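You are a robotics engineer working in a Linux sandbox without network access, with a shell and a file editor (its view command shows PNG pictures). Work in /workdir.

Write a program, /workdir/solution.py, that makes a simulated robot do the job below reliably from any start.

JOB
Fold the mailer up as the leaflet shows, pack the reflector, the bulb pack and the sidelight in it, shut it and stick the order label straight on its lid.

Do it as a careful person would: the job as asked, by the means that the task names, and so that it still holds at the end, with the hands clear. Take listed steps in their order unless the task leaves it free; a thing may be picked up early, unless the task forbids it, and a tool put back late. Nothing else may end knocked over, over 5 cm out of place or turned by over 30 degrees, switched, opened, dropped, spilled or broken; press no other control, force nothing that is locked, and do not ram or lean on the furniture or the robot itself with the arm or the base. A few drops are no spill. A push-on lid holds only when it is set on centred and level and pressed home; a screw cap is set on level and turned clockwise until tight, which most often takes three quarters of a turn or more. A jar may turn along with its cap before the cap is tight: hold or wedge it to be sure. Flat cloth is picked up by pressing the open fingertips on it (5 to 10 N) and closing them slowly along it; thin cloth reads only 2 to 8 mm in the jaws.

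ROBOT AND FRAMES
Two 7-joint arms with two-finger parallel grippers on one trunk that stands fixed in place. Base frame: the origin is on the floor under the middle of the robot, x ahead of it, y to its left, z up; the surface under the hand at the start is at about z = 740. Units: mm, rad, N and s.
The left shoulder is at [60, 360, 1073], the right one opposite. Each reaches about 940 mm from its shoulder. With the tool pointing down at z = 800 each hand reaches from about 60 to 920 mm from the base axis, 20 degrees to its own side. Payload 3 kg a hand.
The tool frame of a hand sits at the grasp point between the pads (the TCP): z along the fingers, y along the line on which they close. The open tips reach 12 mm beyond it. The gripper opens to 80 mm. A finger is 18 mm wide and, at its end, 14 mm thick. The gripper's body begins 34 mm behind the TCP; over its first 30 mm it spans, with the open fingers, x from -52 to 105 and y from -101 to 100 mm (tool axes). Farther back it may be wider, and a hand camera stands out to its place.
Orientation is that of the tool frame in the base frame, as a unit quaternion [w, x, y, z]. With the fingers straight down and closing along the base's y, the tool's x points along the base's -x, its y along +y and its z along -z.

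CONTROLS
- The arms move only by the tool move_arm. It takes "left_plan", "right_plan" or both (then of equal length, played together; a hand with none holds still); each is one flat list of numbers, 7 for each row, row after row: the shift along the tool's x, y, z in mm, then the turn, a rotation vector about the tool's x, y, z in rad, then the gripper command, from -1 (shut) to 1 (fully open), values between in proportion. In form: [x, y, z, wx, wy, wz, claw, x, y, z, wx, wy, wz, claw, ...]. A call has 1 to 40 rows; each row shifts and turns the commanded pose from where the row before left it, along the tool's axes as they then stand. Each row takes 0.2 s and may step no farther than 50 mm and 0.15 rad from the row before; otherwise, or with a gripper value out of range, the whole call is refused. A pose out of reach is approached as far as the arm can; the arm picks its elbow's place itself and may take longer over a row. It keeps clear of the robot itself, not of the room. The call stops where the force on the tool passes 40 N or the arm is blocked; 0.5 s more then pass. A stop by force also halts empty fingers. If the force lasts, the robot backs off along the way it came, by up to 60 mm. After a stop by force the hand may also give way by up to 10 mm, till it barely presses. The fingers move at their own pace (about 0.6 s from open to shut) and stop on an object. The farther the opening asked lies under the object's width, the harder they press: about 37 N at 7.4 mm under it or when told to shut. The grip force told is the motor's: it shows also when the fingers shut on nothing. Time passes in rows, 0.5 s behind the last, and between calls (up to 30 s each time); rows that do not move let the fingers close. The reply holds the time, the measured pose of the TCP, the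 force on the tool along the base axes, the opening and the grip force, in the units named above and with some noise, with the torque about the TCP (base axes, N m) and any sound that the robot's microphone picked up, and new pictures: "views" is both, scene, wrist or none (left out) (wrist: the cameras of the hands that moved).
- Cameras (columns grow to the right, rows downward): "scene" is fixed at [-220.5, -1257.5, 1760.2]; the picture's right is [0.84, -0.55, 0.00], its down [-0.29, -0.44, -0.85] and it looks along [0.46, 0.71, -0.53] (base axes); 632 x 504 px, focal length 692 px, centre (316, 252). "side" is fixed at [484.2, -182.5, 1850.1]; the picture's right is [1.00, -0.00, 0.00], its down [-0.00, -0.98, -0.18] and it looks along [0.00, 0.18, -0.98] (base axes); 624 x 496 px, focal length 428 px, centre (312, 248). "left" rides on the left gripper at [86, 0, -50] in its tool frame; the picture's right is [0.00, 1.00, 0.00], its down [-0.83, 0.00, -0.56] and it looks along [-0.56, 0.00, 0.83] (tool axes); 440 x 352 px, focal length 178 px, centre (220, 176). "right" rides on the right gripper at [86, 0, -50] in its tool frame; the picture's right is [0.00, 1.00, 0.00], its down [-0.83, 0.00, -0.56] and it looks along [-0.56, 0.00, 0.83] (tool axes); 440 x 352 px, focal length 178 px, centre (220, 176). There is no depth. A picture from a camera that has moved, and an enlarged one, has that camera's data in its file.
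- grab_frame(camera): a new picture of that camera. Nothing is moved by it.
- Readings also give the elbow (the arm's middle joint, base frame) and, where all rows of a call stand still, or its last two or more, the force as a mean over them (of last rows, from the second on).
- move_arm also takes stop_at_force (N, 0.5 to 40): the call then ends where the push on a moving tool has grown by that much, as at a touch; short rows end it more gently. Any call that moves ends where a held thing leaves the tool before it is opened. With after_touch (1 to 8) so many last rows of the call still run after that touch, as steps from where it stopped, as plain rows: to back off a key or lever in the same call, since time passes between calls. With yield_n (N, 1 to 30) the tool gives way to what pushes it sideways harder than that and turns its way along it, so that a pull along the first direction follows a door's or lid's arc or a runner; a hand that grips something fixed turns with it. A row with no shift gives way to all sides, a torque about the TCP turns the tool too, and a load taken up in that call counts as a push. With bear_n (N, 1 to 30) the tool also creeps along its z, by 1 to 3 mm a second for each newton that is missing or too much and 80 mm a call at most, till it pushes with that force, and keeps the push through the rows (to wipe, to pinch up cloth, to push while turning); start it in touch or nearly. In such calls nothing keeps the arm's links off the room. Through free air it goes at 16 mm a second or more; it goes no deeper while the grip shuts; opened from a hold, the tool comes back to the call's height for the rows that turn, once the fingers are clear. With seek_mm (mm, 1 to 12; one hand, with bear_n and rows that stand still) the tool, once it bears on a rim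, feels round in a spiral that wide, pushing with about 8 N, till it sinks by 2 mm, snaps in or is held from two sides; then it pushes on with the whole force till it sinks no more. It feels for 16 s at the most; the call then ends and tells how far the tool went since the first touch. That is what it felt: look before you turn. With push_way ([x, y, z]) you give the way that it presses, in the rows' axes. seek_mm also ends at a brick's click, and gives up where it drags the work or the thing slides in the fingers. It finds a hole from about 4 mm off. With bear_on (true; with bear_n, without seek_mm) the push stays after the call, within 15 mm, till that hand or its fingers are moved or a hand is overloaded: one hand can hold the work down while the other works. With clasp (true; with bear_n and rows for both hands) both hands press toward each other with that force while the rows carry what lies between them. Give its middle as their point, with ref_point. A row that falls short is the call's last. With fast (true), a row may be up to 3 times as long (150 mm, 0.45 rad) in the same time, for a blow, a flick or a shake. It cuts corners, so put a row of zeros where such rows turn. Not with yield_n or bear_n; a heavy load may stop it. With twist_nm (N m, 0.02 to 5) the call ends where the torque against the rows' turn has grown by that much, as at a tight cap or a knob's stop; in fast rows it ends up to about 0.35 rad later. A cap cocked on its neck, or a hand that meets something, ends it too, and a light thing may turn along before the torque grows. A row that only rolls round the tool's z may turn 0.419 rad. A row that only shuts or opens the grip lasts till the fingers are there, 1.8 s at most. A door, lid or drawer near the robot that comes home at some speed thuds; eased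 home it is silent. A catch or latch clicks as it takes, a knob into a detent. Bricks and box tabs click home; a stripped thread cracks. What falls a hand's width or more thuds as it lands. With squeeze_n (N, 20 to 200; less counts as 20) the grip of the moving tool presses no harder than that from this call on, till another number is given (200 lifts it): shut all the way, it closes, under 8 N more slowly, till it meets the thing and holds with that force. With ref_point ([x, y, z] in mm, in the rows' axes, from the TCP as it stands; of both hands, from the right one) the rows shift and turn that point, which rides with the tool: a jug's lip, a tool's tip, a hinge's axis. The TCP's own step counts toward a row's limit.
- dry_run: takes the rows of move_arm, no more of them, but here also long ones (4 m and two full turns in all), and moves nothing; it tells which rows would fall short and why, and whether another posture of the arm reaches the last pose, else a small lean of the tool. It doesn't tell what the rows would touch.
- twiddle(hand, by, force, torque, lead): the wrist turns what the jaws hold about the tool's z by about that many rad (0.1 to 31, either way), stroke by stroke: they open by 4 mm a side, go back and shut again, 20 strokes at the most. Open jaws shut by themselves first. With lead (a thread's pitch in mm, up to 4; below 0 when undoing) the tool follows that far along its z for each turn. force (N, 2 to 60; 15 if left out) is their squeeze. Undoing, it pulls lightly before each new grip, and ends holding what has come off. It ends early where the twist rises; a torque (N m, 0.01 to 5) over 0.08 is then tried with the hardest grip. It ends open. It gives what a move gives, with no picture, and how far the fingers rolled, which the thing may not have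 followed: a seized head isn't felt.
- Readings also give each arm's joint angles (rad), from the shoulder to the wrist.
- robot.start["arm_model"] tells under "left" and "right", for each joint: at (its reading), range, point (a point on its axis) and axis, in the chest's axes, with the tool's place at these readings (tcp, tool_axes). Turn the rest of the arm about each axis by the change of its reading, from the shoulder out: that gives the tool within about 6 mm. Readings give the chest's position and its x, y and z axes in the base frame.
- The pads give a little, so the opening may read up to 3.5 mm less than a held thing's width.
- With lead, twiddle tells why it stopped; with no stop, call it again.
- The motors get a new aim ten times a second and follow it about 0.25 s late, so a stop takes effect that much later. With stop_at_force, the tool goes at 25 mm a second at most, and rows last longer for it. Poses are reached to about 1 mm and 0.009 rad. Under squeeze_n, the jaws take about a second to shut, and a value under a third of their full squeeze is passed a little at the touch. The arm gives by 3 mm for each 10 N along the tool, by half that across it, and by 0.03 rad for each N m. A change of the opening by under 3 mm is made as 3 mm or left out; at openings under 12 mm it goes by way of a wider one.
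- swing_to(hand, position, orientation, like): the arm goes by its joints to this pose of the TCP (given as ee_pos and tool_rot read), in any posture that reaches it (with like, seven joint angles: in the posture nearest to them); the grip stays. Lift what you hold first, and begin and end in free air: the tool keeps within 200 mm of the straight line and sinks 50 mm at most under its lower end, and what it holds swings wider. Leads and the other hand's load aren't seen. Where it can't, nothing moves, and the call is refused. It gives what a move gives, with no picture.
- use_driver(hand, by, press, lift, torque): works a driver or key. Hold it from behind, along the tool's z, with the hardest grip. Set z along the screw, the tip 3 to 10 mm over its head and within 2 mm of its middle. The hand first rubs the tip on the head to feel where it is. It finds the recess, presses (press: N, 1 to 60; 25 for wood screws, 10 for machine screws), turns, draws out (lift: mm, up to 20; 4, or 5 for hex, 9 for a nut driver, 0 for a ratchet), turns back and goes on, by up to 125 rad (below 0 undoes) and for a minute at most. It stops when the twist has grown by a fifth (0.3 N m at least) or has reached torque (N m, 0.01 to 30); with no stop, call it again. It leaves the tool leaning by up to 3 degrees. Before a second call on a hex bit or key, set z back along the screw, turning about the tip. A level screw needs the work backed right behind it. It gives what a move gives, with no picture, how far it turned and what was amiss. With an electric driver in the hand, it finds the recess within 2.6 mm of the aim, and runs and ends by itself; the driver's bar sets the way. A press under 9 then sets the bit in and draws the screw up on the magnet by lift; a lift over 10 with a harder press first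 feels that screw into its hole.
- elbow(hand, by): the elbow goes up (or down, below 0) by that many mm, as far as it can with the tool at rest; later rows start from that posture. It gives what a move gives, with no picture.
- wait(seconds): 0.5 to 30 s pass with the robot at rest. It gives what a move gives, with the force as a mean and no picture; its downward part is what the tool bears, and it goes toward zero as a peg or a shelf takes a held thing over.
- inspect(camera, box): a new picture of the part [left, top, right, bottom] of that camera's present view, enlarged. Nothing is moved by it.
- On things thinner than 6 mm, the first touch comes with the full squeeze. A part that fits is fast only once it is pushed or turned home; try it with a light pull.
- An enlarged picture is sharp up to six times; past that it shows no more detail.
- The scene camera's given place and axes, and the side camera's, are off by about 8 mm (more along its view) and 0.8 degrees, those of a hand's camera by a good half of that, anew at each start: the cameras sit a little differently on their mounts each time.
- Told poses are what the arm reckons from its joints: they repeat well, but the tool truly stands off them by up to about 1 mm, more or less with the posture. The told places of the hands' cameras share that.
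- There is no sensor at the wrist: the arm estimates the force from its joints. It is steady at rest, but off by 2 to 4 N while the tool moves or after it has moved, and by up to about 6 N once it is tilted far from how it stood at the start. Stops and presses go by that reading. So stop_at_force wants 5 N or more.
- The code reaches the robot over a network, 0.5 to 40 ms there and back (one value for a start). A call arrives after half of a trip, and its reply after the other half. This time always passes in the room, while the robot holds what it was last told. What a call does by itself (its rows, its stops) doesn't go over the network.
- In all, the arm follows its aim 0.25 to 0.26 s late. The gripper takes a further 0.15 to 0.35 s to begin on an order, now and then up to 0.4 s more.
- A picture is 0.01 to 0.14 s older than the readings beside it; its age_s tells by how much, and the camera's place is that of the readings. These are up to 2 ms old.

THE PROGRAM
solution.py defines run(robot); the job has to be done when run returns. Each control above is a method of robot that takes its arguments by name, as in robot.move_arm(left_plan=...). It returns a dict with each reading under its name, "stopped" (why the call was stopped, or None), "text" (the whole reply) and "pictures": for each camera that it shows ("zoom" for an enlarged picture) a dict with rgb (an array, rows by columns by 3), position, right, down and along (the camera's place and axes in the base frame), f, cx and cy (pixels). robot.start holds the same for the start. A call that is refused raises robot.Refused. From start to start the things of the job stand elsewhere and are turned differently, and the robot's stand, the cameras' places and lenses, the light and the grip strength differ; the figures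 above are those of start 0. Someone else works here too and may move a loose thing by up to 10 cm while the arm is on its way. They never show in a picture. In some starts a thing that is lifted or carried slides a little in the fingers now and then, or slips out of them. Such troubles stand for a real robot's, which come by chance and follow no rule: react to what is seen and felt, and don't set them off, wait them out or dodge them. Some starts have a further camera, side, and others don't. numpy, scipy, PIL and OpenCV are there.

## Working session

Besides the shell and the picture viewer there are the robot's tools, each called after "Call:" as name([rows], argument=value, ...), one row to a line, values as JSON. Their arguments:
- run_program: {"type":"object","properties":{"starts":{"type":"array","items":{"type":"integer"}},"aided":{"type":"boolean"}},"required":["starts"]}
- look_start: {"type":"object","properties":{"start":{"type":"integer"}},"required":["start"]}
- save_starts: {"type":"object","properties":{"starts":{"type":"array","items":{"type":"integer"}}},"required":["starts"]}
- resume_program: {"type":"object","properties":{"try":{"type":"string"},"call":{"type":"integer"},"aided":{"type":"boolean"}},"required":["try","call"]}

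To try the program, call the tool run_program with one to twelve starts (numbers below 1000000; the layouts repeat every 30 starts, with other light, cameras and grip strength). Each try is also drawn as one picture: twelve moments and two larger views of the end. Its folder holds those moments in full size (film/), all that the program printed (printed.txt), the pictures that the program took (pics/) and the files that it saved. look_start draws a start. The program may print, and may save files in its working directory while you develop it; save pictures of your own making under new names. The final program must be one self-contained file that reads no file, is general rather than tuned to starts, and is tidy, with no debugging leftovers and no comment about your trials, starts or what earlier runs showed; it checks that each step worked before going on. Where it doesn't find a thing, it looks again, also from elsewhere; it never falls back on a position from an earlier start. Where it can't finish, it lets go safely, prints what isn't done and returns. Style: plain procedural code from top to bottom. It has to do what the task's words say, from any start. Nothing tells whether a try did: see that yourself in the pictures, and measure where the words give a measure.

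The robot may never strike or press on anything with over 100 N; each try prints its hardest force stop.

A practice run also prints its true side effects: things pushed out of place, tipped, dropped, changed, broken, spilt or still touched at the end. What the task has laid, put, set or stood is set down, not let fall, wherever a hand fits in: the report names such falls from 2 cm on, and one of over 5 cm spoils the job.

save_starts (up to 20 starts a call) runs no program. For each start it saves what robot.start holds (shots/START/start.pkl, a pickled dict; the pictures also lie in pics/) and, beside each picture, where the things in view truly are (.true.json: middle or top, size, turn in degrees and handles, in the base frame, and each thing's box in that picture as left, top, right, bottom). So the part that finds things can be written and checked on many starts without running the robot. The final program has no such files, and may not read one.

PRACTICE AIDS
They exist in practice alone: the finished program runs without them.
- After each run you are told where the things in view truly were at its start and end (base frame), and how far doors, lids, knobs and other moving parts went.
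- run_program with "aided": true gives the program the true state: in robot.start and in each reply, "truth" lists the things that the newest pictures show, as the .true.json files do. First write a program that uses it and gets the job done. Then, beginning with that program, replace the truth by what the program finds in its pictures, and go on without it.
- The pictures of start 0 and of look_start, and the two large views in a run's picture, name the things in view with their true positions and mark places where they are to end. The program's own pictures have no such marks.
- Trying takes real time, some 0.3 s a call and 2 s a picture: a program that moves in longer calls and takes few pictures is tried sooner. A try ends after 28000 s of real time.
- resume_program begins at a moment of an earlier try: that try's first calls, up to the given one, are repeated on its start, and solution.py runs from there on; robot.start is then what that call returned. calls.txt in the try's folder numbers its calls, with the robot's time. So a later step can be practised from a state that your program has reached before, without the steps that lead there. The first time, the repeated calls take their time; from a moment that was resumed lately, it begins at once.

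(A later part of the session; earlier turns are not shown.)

View /workdir/runs/059_start14/film.png

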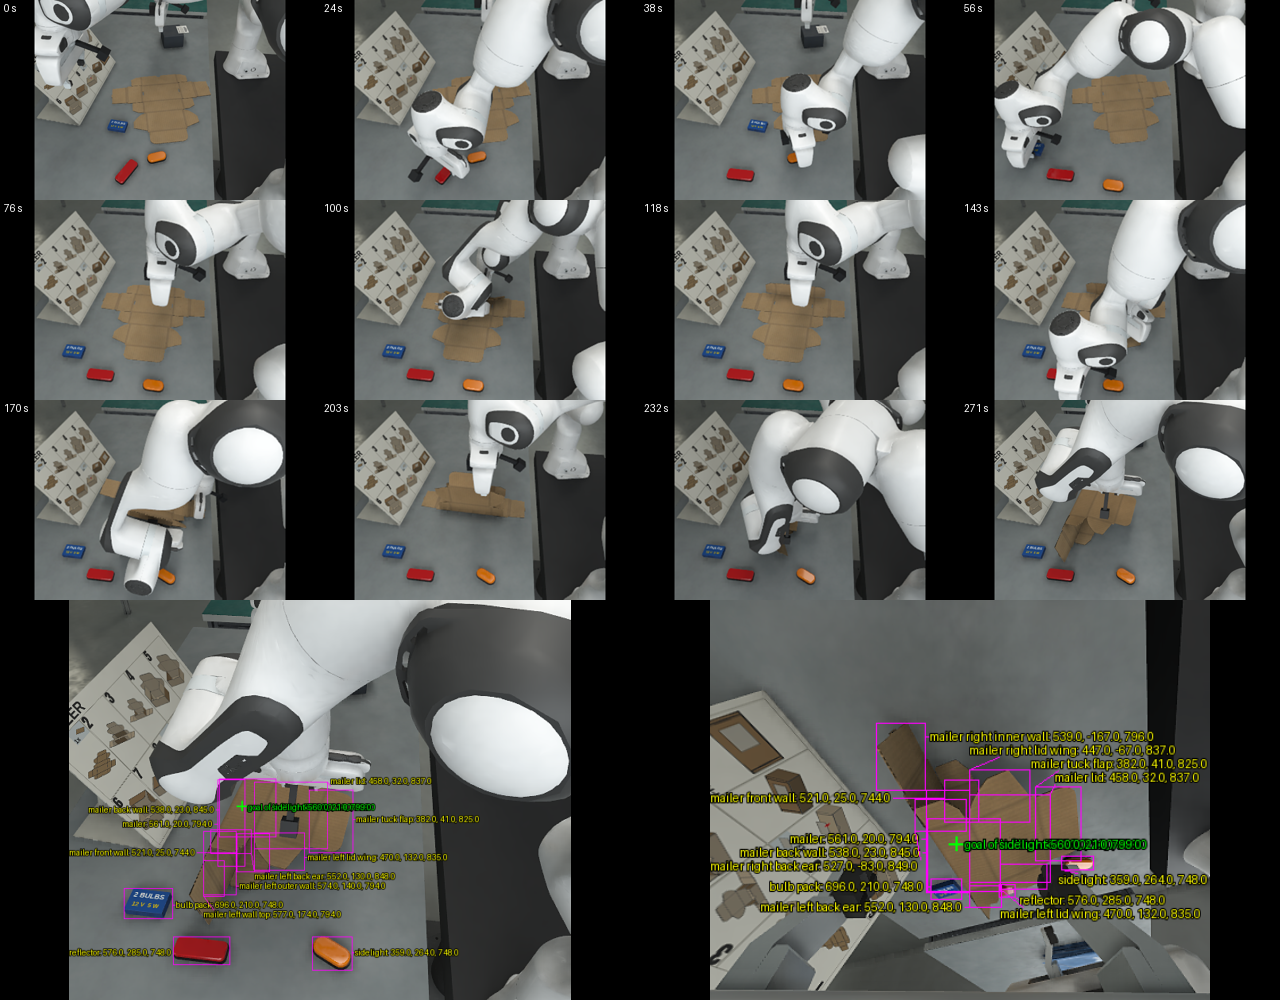

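```bash
cd /workdir && cat mk.sh && wc -l src/*.py && cat src/core.py
```

```text
cd /workdir/src; cat core.py see.py plan.py dev.py look.py move_things.py steps.py job.py main.py > ../solution.py; python3 -m py_compile ../solution.py
  209 src/core.py
   60 src/dev.py
   83 src/job.py
   81 src/look.py
   12 src/main.py
  121 src/move_things.py
  115 src/plan.py
  209 src/see.py
  373 src/steps.py
 1263 total
import heapq
import re

import cv2
import numpy as np
from scipy.optimize import least_squares
from scipy.spatial.transform import Rotation

HANDS = ('left', 'right')
SIDE = {'left': 1, 'right': -1}
S = {}


class Trouble(Exception):
    """A step did not work."""


def vec(*numbers):
    return np.array(numbers, float)


def sin(a):
    return np.sin(np.radians(a))


def cos(a):
    return np.cos(np.radians(a))


def wrap(a, middle=0.0, period=360.0):
    return (a - middle + period / 2) % period - period / 2 + middle


def heading(v):
    return np.degrees(np.arctan2(v[1], v[0]))


def rot_x(a):
    return np.array([[1, 0, 0], [0, cos(a), -sin(a)], [0, sin(a), cos(a)]])


def rot_y(a):
    return np.array([[cos(a), 0, sin(a)], [0, 1, 0], [-sin(a), 0, cos(a)]])


def rot_z(a):
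    return np.array([[cos(a), -sin(a), 0], [sin(a), cos(a), 0], [0, 0, 1]])


def attitude(camera, lean=0.0, toward=0.0):
    """Fingers down, the camera at the heading `camera`, the wrist leant by `lean` to the heading `toward`."""
    return rot_z(toward) @ rot_y(lean) @ rot_z(camera - toward) @ np.diag([1.0, -1, -1])


def split_attitude(hand, R):
    """The camera's heading, within the range of this hand's wrist, and the lean as a level vector."""
    lean, toward = np.degrees(np.arccos(np.clip(-R[2, 2], -1, 1))), heading(-R[:, 2])
    upright = rot_z(toward) @ rot_y(-lean) @ rot_z(-toward) @ R
    middle = SIDE[hand] * (120 + 60 * min(1, max(0, SIDE[hand] * lean * sin(toward) / 20)))
    return vec(wrap(heading(upright[:, 0]), middle), lean * cos(toward), lean * sin(toward))


def measured(hand):
    w, x, y, z = S['reading'][hand + '_tool_rot']
    return vec(*S['reading'][hand + '_ee_pos']), Rotation.from_quat([x, y, z, w]).as_matrix()


def force(hand):
    return vec(*S['reading'][hand + '_contact_force'])


def width(hand):
    return S['reading'][hand + '_width']


def order(control, **arguments):
    S['reading'] = getattr(S['robot'], control)(**arguments)
    S['clicks'] += 'click' in S['reading']['text']
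    S['n'] += 1  # DEV
    return S['reading']


def fill_in(hand, way, step, turn):
    """The poses (position, axes, opening) of `way`, with so many between them that each is one row."""
    p0, R0, _ = S['aim'][hand]
    poses = []
    for p1, R1, opening in way:
        spin = Rotation.from_matrix(R0.T @ R1).as_rotvec()
        n = int(max(1, np.ceil(np.linalg.norm(p1 - p0) / step - 1e-6), np.ceil(np.linalg.norm(spin) / turn)))
        poses += [(p0 + (p1 - p0) * t, R0 @ Rotation.from_rotvec(spin * t).as_matrix(), opening)
                  for t in np.arange(1, n + 1) / n]
        p0, R0 = p1, R1
    return poses


def plan_for(hand, poses):
    plan = []
    for (p0, R0, _), (p1, R1, opening) in zip([S['aim'][hand]] + poses, poses):
        plan += [*(R0.T @ (p1 - p0)), *Rotation.from_matrix(R0.T @ R1).as_rotvec(), np.clip(opening / 40 - 1, -1, 1)]
    return [float(x) for x in plan]


def move_both(ways, step=45.0, turn=0.14, jolts=2):
    """Moves the hands along their ways together, and goes on after so many stops; one more is a Trouble."""
    while ways:
        ways = {hand: fill_in(hand, way, step, turn) for hand, way in ways.items()}
        count = max(len(way) for way in ways.values())
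        ways = {hand: way + way[-1:] * (count - len(way)) for hand, way in ways.items()}
        done = min(count, 40)
        reply = order('move_arm', **{hand + '_plan': plan_for(hand, way[:done]) for hand, way in ways.items()})
        stop, short = reply['stopped'], 'out of reach' in reply['text']
        row = re.search(r'(?:stopped in|the arm can:) row (\d+)', reply['text'])
        done = min(done, int(row.group(1))) if row else done
        for hand, way in ways.items():
            S['aim'][hand] = way[done - 1]
            note(hand)  # DEV
            if stop or short:
                S['aim'][hand] = (*measured(hand), way[done - 1][2])
        jolts -= short or 'left the tool' not in (stop or 'left the tool')
        if jolts < 0 or short and done == count and any(np.linalg.norm(S['aim'][hand][0] - way[-1][0]) > 15 for hand, way in ways.items()):
            raise Trouble('a pose is out of reach' if short else 'the arm met something')
        done = max(done - 2, 0) if stop else done
        ways = {hand: way[done:] for hand, way in ways.items() if done < count}


def move(hand, way, **options):
    move_both({hand: way}, **options)


def grip(hand, opening, **options):
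    move(hand, [(*S['aim'][hand][:2], opening)], **options)


def shifted(pose, by, opening=None):
    return pose[0] + vec(*by), pose[1], pose[2] if opening is None else opening


def backed(pose, distance):
    return shifted(pose, -distance * pose[1][:, 2])


def way_over(hand, pose, height):
    """A way up to `height` over the table, across with the wrist turning within its range, and down to `pose`."""
    p0, R0, opening = S['aim'][hand]
    a, b = (vec(p[0], p[1], max(p[2], S['table'] + height)) for p in (p0, pose[0]))
    start, end = split_attitude(hand, R0), split_attitude(hand, pose[1])
    n = int(max(np.linalg.norm(b - a) / 42, np.linalg.norm(end - start) / 7.2)) + 1
    way = [(a, R0, opening)]
    for t in np.arange(1, n + 1) / n:
        camera, *lean = start + (end - start) * t
        way.append((a + (b - a) * t, attitude(camera, np.hypot(*lean), heading(lean)), pose[2]))
    return way + [pose]


def travel_both(poses, height):
    """Takes the hands through free air to their poses, and sets the reckoning of these by the readings."""
    move_both({hand: way_over(hand, pose, height) for hand, pose in poses.items()})
    for hand, (aim, axes, opening) in poses.items():
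        p, R = measured(hand)
        if not S.get('mute'): log(f"    drift#{S['n']}", hand[0], (aim - p).round(1), (1000 * Rotation.from_matrix(axes @ R.T).as_rotvec()).round())  # DEV
        S['aim'][hand] = (p + np.clip((aim - p) / 2, -0.5, 0.5), axes if np.trace(R.T @ axes) > 2.9998 else R, opening)


def travel(hand, pose, height=120.0):
    travel_both({hand: pose}, height)


def rest_pose(hand):
    return vec(490, S['mailer'][1] + 340 * SIDE[hand], S['table'] + 290), attitude(180), 80


def rest(*hands):
    travel_both({hand: rest_pose(hand) for hand in hands}, 290)


def feel_table(poses):
    """Touches the table with fingertips that stand on it at `poses`, and tells how much higher it is for each hand."""
    move_both({hand: [shifted(pose, (0, 0, z)) for z in (3, -1.8)] for hand, pose in poses.items()}, step=2.5)
    heights = {hand: measured(hand)[0][2] - pose[0][2] for hand, pose in poses.items()}
    log('    table', [round(float(z), 1) for z in heights.values()])  # DEV
    move_both({hand: [shifted(pose, (0, 0, 3.5))] for hand, pose in poses.items()})
    if max(heights.values()) > 2.2:
        raise Trouble('a finger came down on the card')
    return heights


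def press(hand, way, newtons, free):
    """Goes on along `way` till the hand presses with that force; `free` is what it read in free air."""
    for _ in range(4):
        missing = newtons + (force(hand) - free) @ way
        if missing < 2:
            break
        move(hand, [shifted(S['aim'][hand], way * min(missing / 3, 2.5))])


def on_mailer(point, R, opening, finger=(0, 0, 12), side=1):
    """The pose that puts the tool's point `finger` at `point` of the mailer's frame; side -1 mirrors it."""
    x, y, yaw = S['mailer']
    p = vec(*point) - R @ vec(*finger)
    if side < 0:
        p, R = p * vec(-1, 1, 1), np.diag([-1.0, 1, 1]) @ R @ np.diag([1.0, -1, 1])
    return vec(x, y, S['table']) + rot_z(yaw) @ p, rot_z(yaw) @ R, opening


def along(table, step):
    """The rows of `table`, filled in so that its first column goes in steps of `step` at the most."""
    table = np.array(table, float)
    keys = np.linspace(table[0, 0], table[-1, 0], int(np.ceil((table[-1, 0] - table[0, 0]) / step)) + 1)
    return np.stack([np.interp(keys, table[:, 0], column) for column in table.T], 1)
```

```bash
cd /workdir && cat src/steps.py
```

```text
def press_down(hand, point, R, opening, height=120.0, side=1):
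    """Presses the fingertips on the card at `point`, which holds the mailer on the table."""
    lowest = vec(6 * -np.sign(round(R[2, 0], 2)), 0, 9)
    touch = on_mailer((*point, 6), R, opening, lowest, side)
    travel(hand, shifted(touch, (0, 0, 8)), height)
    free = force(hand)
    move(hand, [shifted(touch, (0, 0, -4))], step=2)
    press(hand, vec(0, 0, -1), 14, free)


def withdraw(hand, height=130.0):
    """Lifts the hand off the work and takes it out to its own side."""
    p, R, opening = S['aim'][hand]
    z = max(p[2] + 10, S['table'] + height)
    aside = vec(np.clip(p[0], 480, 650), S['mailer'][1] + 310 * SIDE[hand], z)
    move(hand, [(p + vec(0, 0, 10), R, opening), (vec(p[0], p[1], z), R, opening), (aside, R, opening)])


def inner_corner(R, inward, opening=80):
    """The outer tip corner of the finger that stands toward `inward`, in tool axes."""
    return vec(0, np.sign(R[:, 1] @ vec(*inward)) * (opening / 2 + 13.5), 12)


def fold_front_wall():
    press_down('left', (25, 26), attitude(270, 42, 90), 50)

    def at(y, z, lean=0.0):
        R = attitude(180, lean, 270)
        return on_mailer((-50, y, z), R, 80, inner_corner(R, (0, 1, 0)))

    travel('right', at(-120, 8))
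    table = feel_table({'right': at(-120, 0)})['right']
    move('right', [at(-119, table + 1), at(-111.5, table + 0.6)], step=1.5)
    arc = along([(3, 60.5, 0), (60, 60, 0), (100, 59.5, 12), (125, 61, 14), (147, 62.5, 14)], 4)
    move('right', [at(-51.5 - r * cos(a) + 1.2 * sin(a), 1.5 + r * sin(a) - 1.2 * cos(a), lean) for a, r, lean in arc])
    angles()  # DEV
    order('wait', seconds=8)
    move('right', [at(-10, 60, 14), at(-60, 80, 8), at(-90, 90)], step=15)
    withdraw('left')


def lift_flap_edge():
    press_down('right', (-40, 170), attitude(55, 42, 235), 40)
    R = attitude(180)

    def at(y, z):
        return on_mailer((40, y, z), R, 80, inner_corner(R, (0, -1, 0)))

    travel('left', at(277, 8))
    table = feel_table({'left': at(277, 0)})['left']
    move('left', [at(275, table + 1), at(267, table + 0.6)], step=1.5)
    move('left', [at(214.2 + 53 * cos(a) + 1.2 * sin(a), 1.5 + 53 * sin(a) - 1.2 * cos(a)) for a in range(4, 53, 4)])
    angles()  # DEV
    order('wait', seconds=3)
    move('left', [at(265, 44), at(285, 42), at(320, 50)], step=8)
    move('right', [shifted(S['aim']['right'], (0, 0, 12)), backed(shifted(S['aim']['right'], (0, 0, 12)), 50)])
    withdraw('right')


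def raise_back_wall():
    press_down('right', (-188, 0), attitude(180), 66)

    def under(x, y, z, lean):
        return on_mailer((x, y, z), attitude(90, lean, 90), 12, (-9, 0, 12))

    travel('left', under(-30, 286, 12, 22))
    move('left', [under(-30, 277, 9, 24), under(-30, 260, 9, 24)], step=6)
    lift = along([(0, 260, 9, 24), (2, 257, 18, 33), (5, 251, 36, 43), (8, 243, 56, 52), (11, 232, 70, 58)], 1)
    slide = along([(0, 232, 70, 58), (9, 202, 74, 61), (18, 180, 87, 68), (27, 158, 94, 72), (36, 136, 90, 70),
                   (45, 112, 80, 64), (54, 90, 68, 58), (60, 74, 61, 53)], 1)
    arc = along([(72, 60, 50), (85, 56, 44), (100, 55, 33), (120, 55, 22), (143, 55, 12)], 4)
    way = [under(-30, *row[1:]) for row in lift]
    way += [under(-55 + 22 * abs((k + 1) % 6 - 3), y, z, lean) for k, y, z, lean in slide]
    way += [under(0, 51.5 + r * cos(a), r * sin(a), lean) for a, r, lean in arc]
    move('left', way[:40])
    angles()  # DEV
    move('left', way[40:])
    angles()  # DEV
    order('wait', seconds=8)
    move('left', way[-1:72:-2])
    angles()  # DEV
    withdraw('right')


def other(hand):
    return HANDS[1 - HANDS.index(hand)]


def leant(camera, x, y):
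    return attitude(camera, np.hypot(x, y), heading((x, y)))


def wall_grip(hand, opening, z=45.0, y=0.0, tilt=0.0):
    """The hold on the front wall, which leans out a little; `tilt` lifts the far end of the mailer."""
    edge = vec(88.2, 0, 0)
    point = edge + rot_y(tilt) @ (vec(55, y - 53.5, z) - edge)
    return on_mailer(point, rot_y(tilt) @ rot_x(2.6) @ attitude(0, 25, 0), opening, side=-SIDE[hand])


def take_front_wall(hand):
    travel(hand, backed(wall_grip(hand, 40, y=-3), 40), 150)
    move(hand, [wall_grip(hand, 40, y=-3), wall_grip(hand, 0, y=-1), wall_grip(hand, 0, y=-1), wall_grip(hand, 0)], step=15)


def carry(hand, goal):
    """Slides the mailer, held by its front wall, to the place (x, y, yaw)."""
    start = vec(*S['mailer'])
    n = int(max(np.linalg.norm(goal[:2] - start[:2]) / 15, abs(goal[2] - start[2]) / 5)) + 1
    way = []
    for t in np.arange(n + 1) / n:
        S['mailer'] = start + (goal - start) * t
        way.append(wall_grip(hand, 0, 46.5))
    move(hand, way + [wall_grip(hand, 0, 43)])


def fold_front_ear(hand):
    side = -SIDE[hand]

    def at(a, z=26.0):
        off = 1.5 + 9 * abs(cos(a)) + 6.75 * abs(sin(a))
        point = (85 + 30 * cos(a) + off * sin(a), -51.5 + 30 * sin(a) - off * cos(a), z)
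        R = attitude(270)
        return on_mailer(point, R, 80, vec(0, 46.75 * np.sign(R[:, 1] @ vec(-1, 0, 0)), 12), side)

    travel(hand, at(-35, 80), 130)
    move(hand, [at(-35)] + [at(a) for a in range(-25, 156, 10)], step=20)
    angles()  # DEV
    order('wait', seconds=8)
    move(hand, [at(140), at(125), at(110), at(95), at(95, 90)], step=20)
    angles()  # DEV


def fold_back_ear(hand, behind):
    side = -SIDE[hand]
    table = [(-10, 1, 36, -8, 124, 72 + behind, 36), (15, -8, 38, -3, 127, 56 + behind / 2, 38), (40, -16, 41, 2, 119, 39, 41),
             (65, -50, 40, -13, 108, 30, 41), (90, -83, 40, -29, 92, 29, 41), (125, -100, 46, -31, 72, 26, 42), (158, -98, 37, -32, 57, 36, 38)]
    way = [on_mailer(row[4:], leant(*row[1:4]), 63, (0, -38.25, 12), side) for row in along(table, 5)]
    travel(hand, shifted(way[0], (0, SIDE[hand] * 70, 10), 80), 200)
    move(hand, [shifted(way[0], (0, 0, 0), 80)], step=20)
    move(hand, way, step=20)
    angles()  # DEV
    order('wait', seconds=8)
    move(hand, way[-1:18:-2])
    angles()  # DEV
    withdraw(hand, 200)


def fold_side_wall(hand):
    holder = other(hand)

    def at(x, z, camera, lean, opening):
        """The inner finger's tip at (x, z)."""
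        return on_mailer((x, -8, z), rot_x(8 * (camera - 180) / 90) @ attitude(camera, lean, 0), opening, (0, opening / 2, 12), -SIDE[hand])

    def astride(z, lean, opening):
        """The outer finger's tip on the outer wall at the height z."""
        return on_mailer((90.3, -8, z), rot_x(8) @ attitude(270, lean, 0), opening, (0, -opening / 2, 12), -SIDE[hand])

    travel(hand, at(245, 20, 180, 48, 0), 240)
    move(holder, [wall_grip(holder, 0, tilt=7)], turn=0.03)
    angles()  # DEV
    move(hand, [at(235, 11, 180, 48, 0), at(202, 11, 180, 48, 0)], step=12)
    move_both({hand: [at(202 - k, 11 + 5.5 * k, 180, 49, 0) for k in range(1, 6)],
               holder: [wall_grip(holder, 0, 45 - 0.4 * k, tilt=7 - 1.4 * k) for k in range(1, 6)]})
    angles()  # DEV
    curl = along([(0, 197, 38, 180, 50, 0), (4, 178, 64, 180, 50, 0), (8, 157, 84, 200, 50, 0), (14, 135, 93, 240, 50, 0),
                  (19, 110, 96, 270, 50, 0), (23, 90, 99, 270, 50, 49), (27, 59, 93, 270, 50, 49)], 1)
    move(hand, [at(*row[1:]) for row in curl])
    angles()  # DEV
    let_go_front_wall(holder)
    angles()  # DEV
    push_lid_upright(holder)
    roll = along([(0, 55, 50, 49), (6, 42, 35, 45), (11, 37, 20, 38), (15, 32, 8, 30.5), (18, 29, 0, 23)], 1)
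    way = [astride(*row[1:]) for row in roll]
    move(hand, way[:14])
    order('wait', seconds=5)
    move(hand, way[14:])
    clicks = S['clicks']
    for _ in range(4):
        move(hand, [astride(25.5, 0, 22)], step=2)
        angles()  # DEV
        move(hand, [astride(z, 0, opening) for z, opening in ((25.5, 19), (25.8, 16), (26.1, 13), (26.5, 10))])
        grip(hand, 0)
        angles()  # DEV
        move(hand, [shifted(S['aim'][hand], (0, 0, -8.5))], step=2)
        angles()  # DEV
        grip(hand, 14)
        move(hand, [shifted(S['aim'][hand], (0, -2.5 * SIDE[hand], -1))], step=2)
        angles()  # DEV
        if S['clicks'] > clicks:
            break
    move(hand, [backed(S['aim'][hand], 70)[:2] + (22,)], step=15)
    move(holder, [shifted(S['aim'][holder], (20, 0, 70))])
    withdraw(holder, 260)
    withdraw(hand, 250)
    return S['clicks'] > clicks


def let_go_front_wall(hand):
    move(hand, [wall_grip(hand, 30, 44)] * 4 + [backed(wall_grip(hand, 30), 45)], step=15)


def push_lid_upright(hand):
    """Pushes the back wall upright by the flap, so that its ears pass under the tops of the side walls."""
    def at(y, z):
        return on_mailer((15, y, z), attitude(0, 25, 0), 0, side=-SIDE[hand])

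    travel(hand, at(185, 240), 250)
    move(hand, [at(185, 172), at(150, 178), at(100, 186), at(60, 188), at(44, 188)], step=12)
    angles()  # DEV


def put_in(name, x, y, z, lean):
    def at(x, y, z, lean=0.0, opening=0):
        return on_mailer((x, y - 8, z), rot_y(lean) @ attitude(270), opening)

    travel('left', at(-230, -15, 32), 44)
    in_hand('left', name)
    travel('left', at(x, -15, 90, lean), 102)
    in_hand('left', name)
    opening = width('left') + 9
    move('left', [at(x, y, 88, lean), at(x, y, z, lean)], step=12)
    angles()  # DEV
    move('left', [at(x, y, z, lean, opening)] * 3 + [at(x, y, 90, lean, opening), at(x, -15, 92, lean, opening)], step=20)
    goods()  # DEV
    travel('left', at(-230, -15, 92, 0, 80), 104)


def from_side(hand, point, opening, finger):
    return on_mailer(point, attitude(180, 77, 0), opening, finger, -SIDE[hand])


def hold_box(hand):
    """Presses the fingertips on the top of the side wall."""
    touch = from_side(hand, (86, -10, 66), 44, (-9, 0, 12))
    travel(hand, shifted(touch, (0, 35 * SIDE[hand], 12)), 130)
    move(hand, [shifted(touch, (0, 0, 5))], step=12)
    move(hand, [shifted(touch, (0, 0, -2.5))], step=2.5)


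def let_go_box(hand):
    p, R, opening = S['aim'][hand]
    move(hand, [(p + vec(0, 0, 8), R, opening), (p + vec(0, 70 * SIDE[hand], 30), R, opening)], step=20)


def lean_lid_back(hand):
    def at(y, z):
        return on_mailer((15, y, z), attitude(0, 25, 0), 0, side=-SIDE[hand])

    travel(hand, at(-35, 225), 240)
    move(hand, [at(-35, 192), at(20, 196), at(62, 196)], step=10)
    angles()  # DEV
    order('wait', seconds=5)
    move(hand, [at(0, 196), at(-10, 240)], step=15)
    angles()  # DEV


def fold_wing(hand):
    def at(a, r, opening):
        corner = opening / 2 + 13.5 * (a < 90)
        point = (77.2 + r * cos(a) + 1.5 * sin(a), 54 - r * sin(a) + 1.5 * cos(a), 98)
        R = attitude(180, 77, 0)
        return from_side(hand, point, opening, (0, corner * np.sign(R[:, 1] @ vec(0, -1, 0)), 12))

    out = along([(-25, 36, 40), (85, 36, 40)], 10)
    back = along([(95, 24, 40), (115, 30, 34), (135, 32, 26), (155, 32, 16.5)], 5)
    first = at(*out[0])
    travel(hand, shifted(first, (0, 50 * SIDE[hand], 10)), 130)
    move(hand, [at(*row) for row in out], step=20)
    angles()  # DEV
    move(hand, [at(*row) for row in back])
    angles()  # DEV
    order('wait', seconds=8)
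    move(hand, [at(*row[:2], row[2] + 6) for row in back[::-2]] + [backed(at(*back[0][:2], 46), 50)], step=15)
    angles()  # DEV


def over_lid(hand, y, z, lean, opening, depth=12):
    """The hand astride lid and flap, with the point `depth` of its rear finger's face at (y, z)."""
    return on_mailer((12, y, z), rot_x(lean) @ attitude(0), opening, (0, -opening / 2, depth), -SIDE[hand])


def fold_flap(hand):
    """Presses the flap over with the palm, while the fingers keep it from slipping away."""
    travel(hand, over_lid(hand, 85, 240, 0, 80), 250)
    press = [over_lid(hand, y, z, 0, opening, -34) for y, z, opening in ((85, 222, 80), (72, 205, 80), (58, 180, 80), (54, 167, 80), (54, 167, 63))]
    move(hand, press, step=8)
    angles()  # DEV
    tilt = [over_lid(hand, 53.5, 166.5, lean, 63, -34) for lean in range(6, 49, 6)]
    move(hand, tilt)
    angles()  # DEV
    order('wait', seconds=8)
    move(hand, tilt[::-1] + [over_lid(hand, 55, 170, 0, 80, -34)])
    angles()  # DEV


def shut_lid(hand):
    opening = 44

    def push(lid, reach, lean):
        """The rear fingertip on the lid."""
        return over_lid(hand, *(vec(51.5, 64.5) + rot_z(lid)[:2, :2] @ vec(1.0, reach)), lean, opening)

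    def tuck(lid, flap):
        """The front fingertip on the flap, and the rear one just over the lid."""
        tip = vec(0, 99.7) + rot_z(flap)[:2, :2] @ vec(1.0, 30)
        lean = max(0, lid - np.degrees(np.arccos((2.0 - tip[0]) / opening)))
        y, z = vec(51.5, 64.5) + rot_z(lid)[:2, :2] @ tip + opening * vec(cos(lean), sin(lean))
        return over_lid(hand, y, z, lean, opening)

    first = tuck(0, 78)
    move(hand, [shifted(S['aim'][hand], (0, 0, 62)), shifted(first, (0, 0, 12)), shifted(first, (0, 0, 12))], step=20)
    for part in ([(0, 78), (10, 90), (34, 96)], [(34, 96), (50, 113)], [(50, 113), (58, 113), (66, 109)]):
        move(hand, [tuck(*row) for row in along(part, 2.5)])
        angles()  # DEV
    move(hand, [push(*row) for row in along([(67, 60, 19), (72, 60, 12), (78, 60, 2), (87, 60, -8)], 1.5)])
    angles()  # DEV
    for press in (0, 1.5, 3):
        move(hand, [shifted(push(90, 60, -8), (0, 0, -press))], step=2)
        angles()  # DEV
    move(hand, [shifted(push(90, 60, -8), (0, 0, 60))], step=5)
    angles()  # DEV


def label_grip(opening, shift=(0, 0, 0), lean=59.0):
    """The pinch on the near right corner of the label."""
    turn = rot_z(S['label'][2])
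    R = turn @ attitude(270, lean, 0)
    return lifted(S['label'][:2], LABEL_HEIGHT) + turn @ (vec(22, -19, 0) + vec(*shift)) - 12 * R[:, 2], R, opening


def take_label():
    travel('right', label_grip(80, (0, 10, 85), 25), 200)
    order('wait', seconds=0.5)
    place, share = refine([snapshot('right')], 'label', edges_of(LABEL, (LABEL_HEIGHT,) * 2), S['label'], (14, 6, 3))
    log(f"  label#{S['n']}", place.round(1), (place - S['label']).round(1), round(share, 2))  # DEV
    S['label'] = place
    move('right', [label_grip(30, (50, 0, 60), 45), label_grip(30, (35, 0, 4))], step=20)
    move('right', [label_grip(30)], step=8)
    move('right', [label_grip(0, (0, 0, z)) for z in (0, 0, 1, 2, 3, 3, 3)])
    lab()  # DEV
    move('right', [label_grip(0, (0, 0, 15)), label_grip(0, (0, 0, 60))], step=4)
    lab()  # DEV


def stick_label():
    def held(x, z, opening=0):
        return on_mailer((x, -19, 66 + z), attitude(270, 59, 0), opening)

    def on_lid(x, z, opening=12):
        return on_mailer((x, 0, 66 + z), attitude(180, 25, 180), opening, (9, 0, 12))

    travel('right', held(31.5, 50), 140)
    views = look_from({'left': on_mailer((-35, -29, 275), attitude(180), 80)})
    guess = placed((9.5, 0), S['mailer'])
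    log('  held label', refine(views, 'label', edges_of(LABEL, (108,) * 2), (*guess, S['mailer'][2]), (8, 4, 2)), guess, S['mailer'][2])  # DEV
    lab()  # DEV
    move('left', [on_mailer((-150, 0, 200), attitude(180, 25, 180), 12)])
    move('right', [held(32, 35), held(35.5, 26), held(38, 19)], step=3)
    lab()  # DEV
    travel('left', on_lid(-9, 20), 100)
    move('left', [on_lid(-9, 4), on_lid(-9, -2)], step=4)
    lab()  # DEV
    move('right', [held(38, 19, 13)] * 4)
    move('right', [held(57, 22, 13), held(82, 34, 13)], step=4)
    lab()  # DEV
    withdraw('right', 150)
    for x in (-9, 10, 30, 50):
        move('left', [shifted(S['aim']['left'], (0, 0, 14)), on_lid(x, 12, 22), on_lid(x, 12, 22), on_lid(x, 3, 22), on_lid(x, -2, 22)], step=10)
    lab()  # DEV
    withdraw('left', 150)
```

```bash
cd /workdir && cat src/job.py src/main.py src/dev.py; cat tmp/main_stage.py; cat tmp/show.sh logs.sh
```

```text
def hold_facing(hand):
    """Takes the mailer by its front wall and, unless it stands there, slides it to the place facing the robot."""
    take_front_wall(hand)
    if np.abs(S['mailer'] - S['facing']).max() > 8 or abs(S['mailer'][2] + 90) > 3:
        carry(hand, S['facing'])


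def front_wall():
    fold_front_wall()
    S['folded'].add('front wall')
    return is_bare(look_at_mailer(), (-60, -30, 30, 60), (-68,), (3,))


def back_wall():
    lift_flap_edge()
    raise_back_wall()
    withdraw('left', 280)
    S['folded'].add('back wall')
    return is_bare(look_at_mailer(), (-50, 0, 50), (150, 190), (3,))


def ears(hand):
    hold_facing(other(hand))
    fold_front_ear(hand)
    fold_back_ear(hand, 14 * (hand == 'left'))
    views = look_from({hand: on_mailer((150, 0, 180), attitude(0), 80, side=-SIDE[hand])})
    let_go_front_wall(other(hand))
    look_at_mailer()
    return all(is_bare(views, (105, 115, 125), (y,), (35, 42), -SIDE[hand]) for y in (-54, 54))


def side_wall(hand):
    hold_facing(other(hand))
    clicked = fold_side_wall(hand)
    S['folded'].add(hand + ' wall')
    return is_bare(look_at_mailer(), (115, 150), (-30, 0, 30), (3,), -SIDE[hand]) and clicked


def lean_lid():
    hold_box('left')
    lean_lid_back('right')
    let_go_box('left')
    look_at_mailer()
    return True


def pack(name, *spot):
    if not any(take_good('left', name) for _ in range(4)):
        return False
    put_in(name, *spot)
    return True


def wing(hand):
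    hold_box(other(hand))
    fold_wing(hand)
    let_go_box(other(hand))
    return is_bare(look_at_mailer(), (100, 110, 120), (54,), (110, 130), -SIDE[hand])


def shut():
    hold_box('left')
    fold_flap('right')
    shut_lid('right')
    let_go_box('left')
    S['folded'].add('lid')
    return is_bare(look_at_mailer(), (-40, 0, 40), (53,), (110, 130, 150))


def label():
    take_label()
    stick_label()
    look_at_mailer()
    return True


STAGES = [('the front wall', front_wall), ('the back wall', back_wall), ('the right ears', ears, 'right'), ('the left ears', ears, 'left'),
          ('the left side wall', side_wall, 'left'), ('the right side wall', side_wall, 'right'), ('opening the lid', lean_lid),
          ('the reflector', pack, 'reflector', -45, 3, 14, 17), ('the bulb pack', pack, 'bulb pack', -2, 4, 21.5, 0),
          ('the sidelight', pack, 'sidelight', 43, 4, 29.5, -15), ('the left wing', wing, 'left'), ('the right wing', wing, 'right'),
          ('shutting', shut), ('the label', label)]


def run(robot):
    begin(robot); S['quiet'] = 1
    try:
        survey(); choose_places(); log(S['crosswise'], S['facing'])
        clear_the_way(); lay_crosswise(); save('crosswise')
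        for name, stage, *args in STAGES:
            ok = stage(*args); log('STAGE', name, ok); angles(); save(name)
            if not ok: break
    except Trouble as e:
        log('TROUBLE', e); print(e)


LOG = open('log.txt', 'w')
def log(*a): print(*a, file=LOG, flush=True)
def note(h):
    r = S['reading']; p, R = measured(h)
    ex = [l for l in r['text'].split('\n') if not (l.startswith(('left_', 'right_', 'chest', 't:', 'truth', 'stopped in', 'stops so')) or 'allow a turn' in l)]
    x, y, yaw = S.get('mailer', (0, 0, 0)); Q = rot_z(-yaw)
    q = Q @ (p + 12 * R[:, 2] - vec(x, y, S['table'])); F = Q @ force(h); e = Q @ (S['aim'][h][0] - p)
    f = lambda v: ' '.join('%.0f' % x for x in v); g = lambda v: ' '.join('%.1f' % x for x in v)
    if S.get('quiet') and not r['stopped'] and not ex and np.linalg.norm(F) < 5: return
    log(f"#{S['n']} t{r['t']:.0f} {h[0]} p {f(q)} e {g(e)} F {f(F)} w{width(h):.0f}", (r['stopped'] or '')[:75], *[e[:200] for e in ex])
def truth(cams=('side',)):
    T = {}
    for c in cams:
        S['n'] += 1
        T.update({t['name']: t for t in S['robot'].grab_frame(camera=c).get('truth', [])})
    return T
SHORT = lambda n: ''.join(w[0] for w in n.split()[1:])
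def angles(cams=('side',), tag=''):
    if not S.get('aided') or S.get('mute'): return
    T = truth(S.get('watch', cams if 'side' in S['cams'] else ('scene',))); m = T.get('mailer')
    log(f"   #{S['n']}", tag, m and (*[round(x) for x in m['centre'][:2]], round(m['yaw']), m['tilt']), ' '.join(f"{SHORT(n)}={t['now']:.0f}" for n, t in sorted(T.items()) if 'now' in t and abs(t['now']) > 1.5))
    return T
def exact(T):
    m = T['mailer']; yaw = m['yaw']; c = vec(*m['centre'][:2])
    S['mailer'] = (c[0], c[1], yaw)
def zoom_at(cam, P, half):
    c = S['cams'][cam]
    d = np.array(P, float) - np.array(c['position']); z = d @ np.array(c['along'])
    u = c['cx'] + c['f'] * (d @ np.array(c['right'])) / z; v = c['cy'] + c['f'] * (d @ np.array(c['down'])) / z
    r = c['f'] * half / z; H, W = c['rgb'].shape[:2]; S['n'] += 1
    return S['robot'].inspect(camera=cam, box=[float(b) for b in [max(0, u - r * 1.25), max(0, v - r), min(W, u + r * 1.25), min(H, v + r)]])
def shot(cam='scene', at=(0, 0, 60), half=170):
    if cam not in S['cams']:
        S['n'] += 1; S['cams'][cam] = S['robot'].grab_frame(camera=cam)['pictures'][cam]
    r = zoom_at(cam, on_mailer(at, np.eye(3), 0, (0, 0, 0))[0], half)
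    T = {t['name']: t for t in r.get('truth', [])}; m = T.get('mailer')
    log(f"    shot#{S['n']}", m and (m['centre'], m['yaw'], m['tilt']), ' '.join(f"{SHORT(n)}={t['now']:.0f}" for n, t in sorted(T.items()) if 'now' in t and abs(t['now']) > 1.5))
    return T
def begin(robot, n=0):
    np.set_printoptions(precision=2, suppress=True, linewidth=250); np.seterr(all='ignore')
    S.update(aided='truth' in robot.start, folded=set(), grey={}, mount={h: np.zeros(6) for h in HANDS}, clicks=0, robot=robot, reading=robot.start, n=n, table=740.0, cams={k: v for k, v in robot.start.get('pictures', {}).items() if k in ('scene', 'side')})
    S['aim'] = {h: (*measured(h), width(h)) for h in HANDS}


def save(tag):
    log(f"SAVE {tag} n={S['n']}", repr({k: (np.round(v, 2).tolist() if isinstance(v, np.ndarray) else v) for k, v in S.items() if k in ('mailer', 'folded')}))
    import pickle
    pickle.dump({k: v for k, v in S.items() if k not in ('robot', 'reading', 'cams')}, open(f"state_{S['n']}.pkl", 'wb'))

def local(t):
    x, y, yaw = S['mailer']
    return (rot_z(-yaw) @ (vec(*t['centre']) - vec(x, y, S['table']))).round(), round(wrap(t['yaw'] - yaw)), t.get('tilt')
def goods():
    if S.get('aided'):
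        T = truth(('side', 'left') if 'side' in S['cams'] else ('scene', 'left')); log('   goods', *[f"{n[0]} {local(T[n])}" for n in GOODS if n in T])
def lab():
    if S.get('aided'):
        T = truth(('scene', 'right')); t = T.get('order label'); log(f"   lab#{S['n']}", t and (t['centre'], t['yaw'], local(t), t['foot_top_z']))


def run(robot):
    begin(robot); S['quiet'] = 1
    try:
        survey(); choose_places(); log(S['crosswise'], S['facing'])
        clear_the_way(); lay_crosswise(); save('crosswise')
        for name, stage, *args in STAGES:
            ok = stage(*args); log('STAGE', name, ok); angles(); save(name)
            if not ok: break
    except Trouble as e:
        log('TROUBLE', e); print(e)
# stage logs of the latest run
cd /workdir; sh logs.sh ${1:-170} | awk '/^==|stroke/{p=1} /^blank/{p=0} p' | grep -v "drift\|SAVE\|table \[\|^  bare.* 1.0$" | awk '!/^#/ || /stopped|reach|click|thud/'
# logs of the latest run: sh logs.sh [width] [grep pattern]
k=$(ls /workdir/runs | tail -1 | cut -d_ -f1)
for d in /workdir/runs/${k}_*; do echo "== $d"; cat $(find $d -name log.txt) | grep -E "${2:-.}" | cut -c1-${1:-200}; done
```

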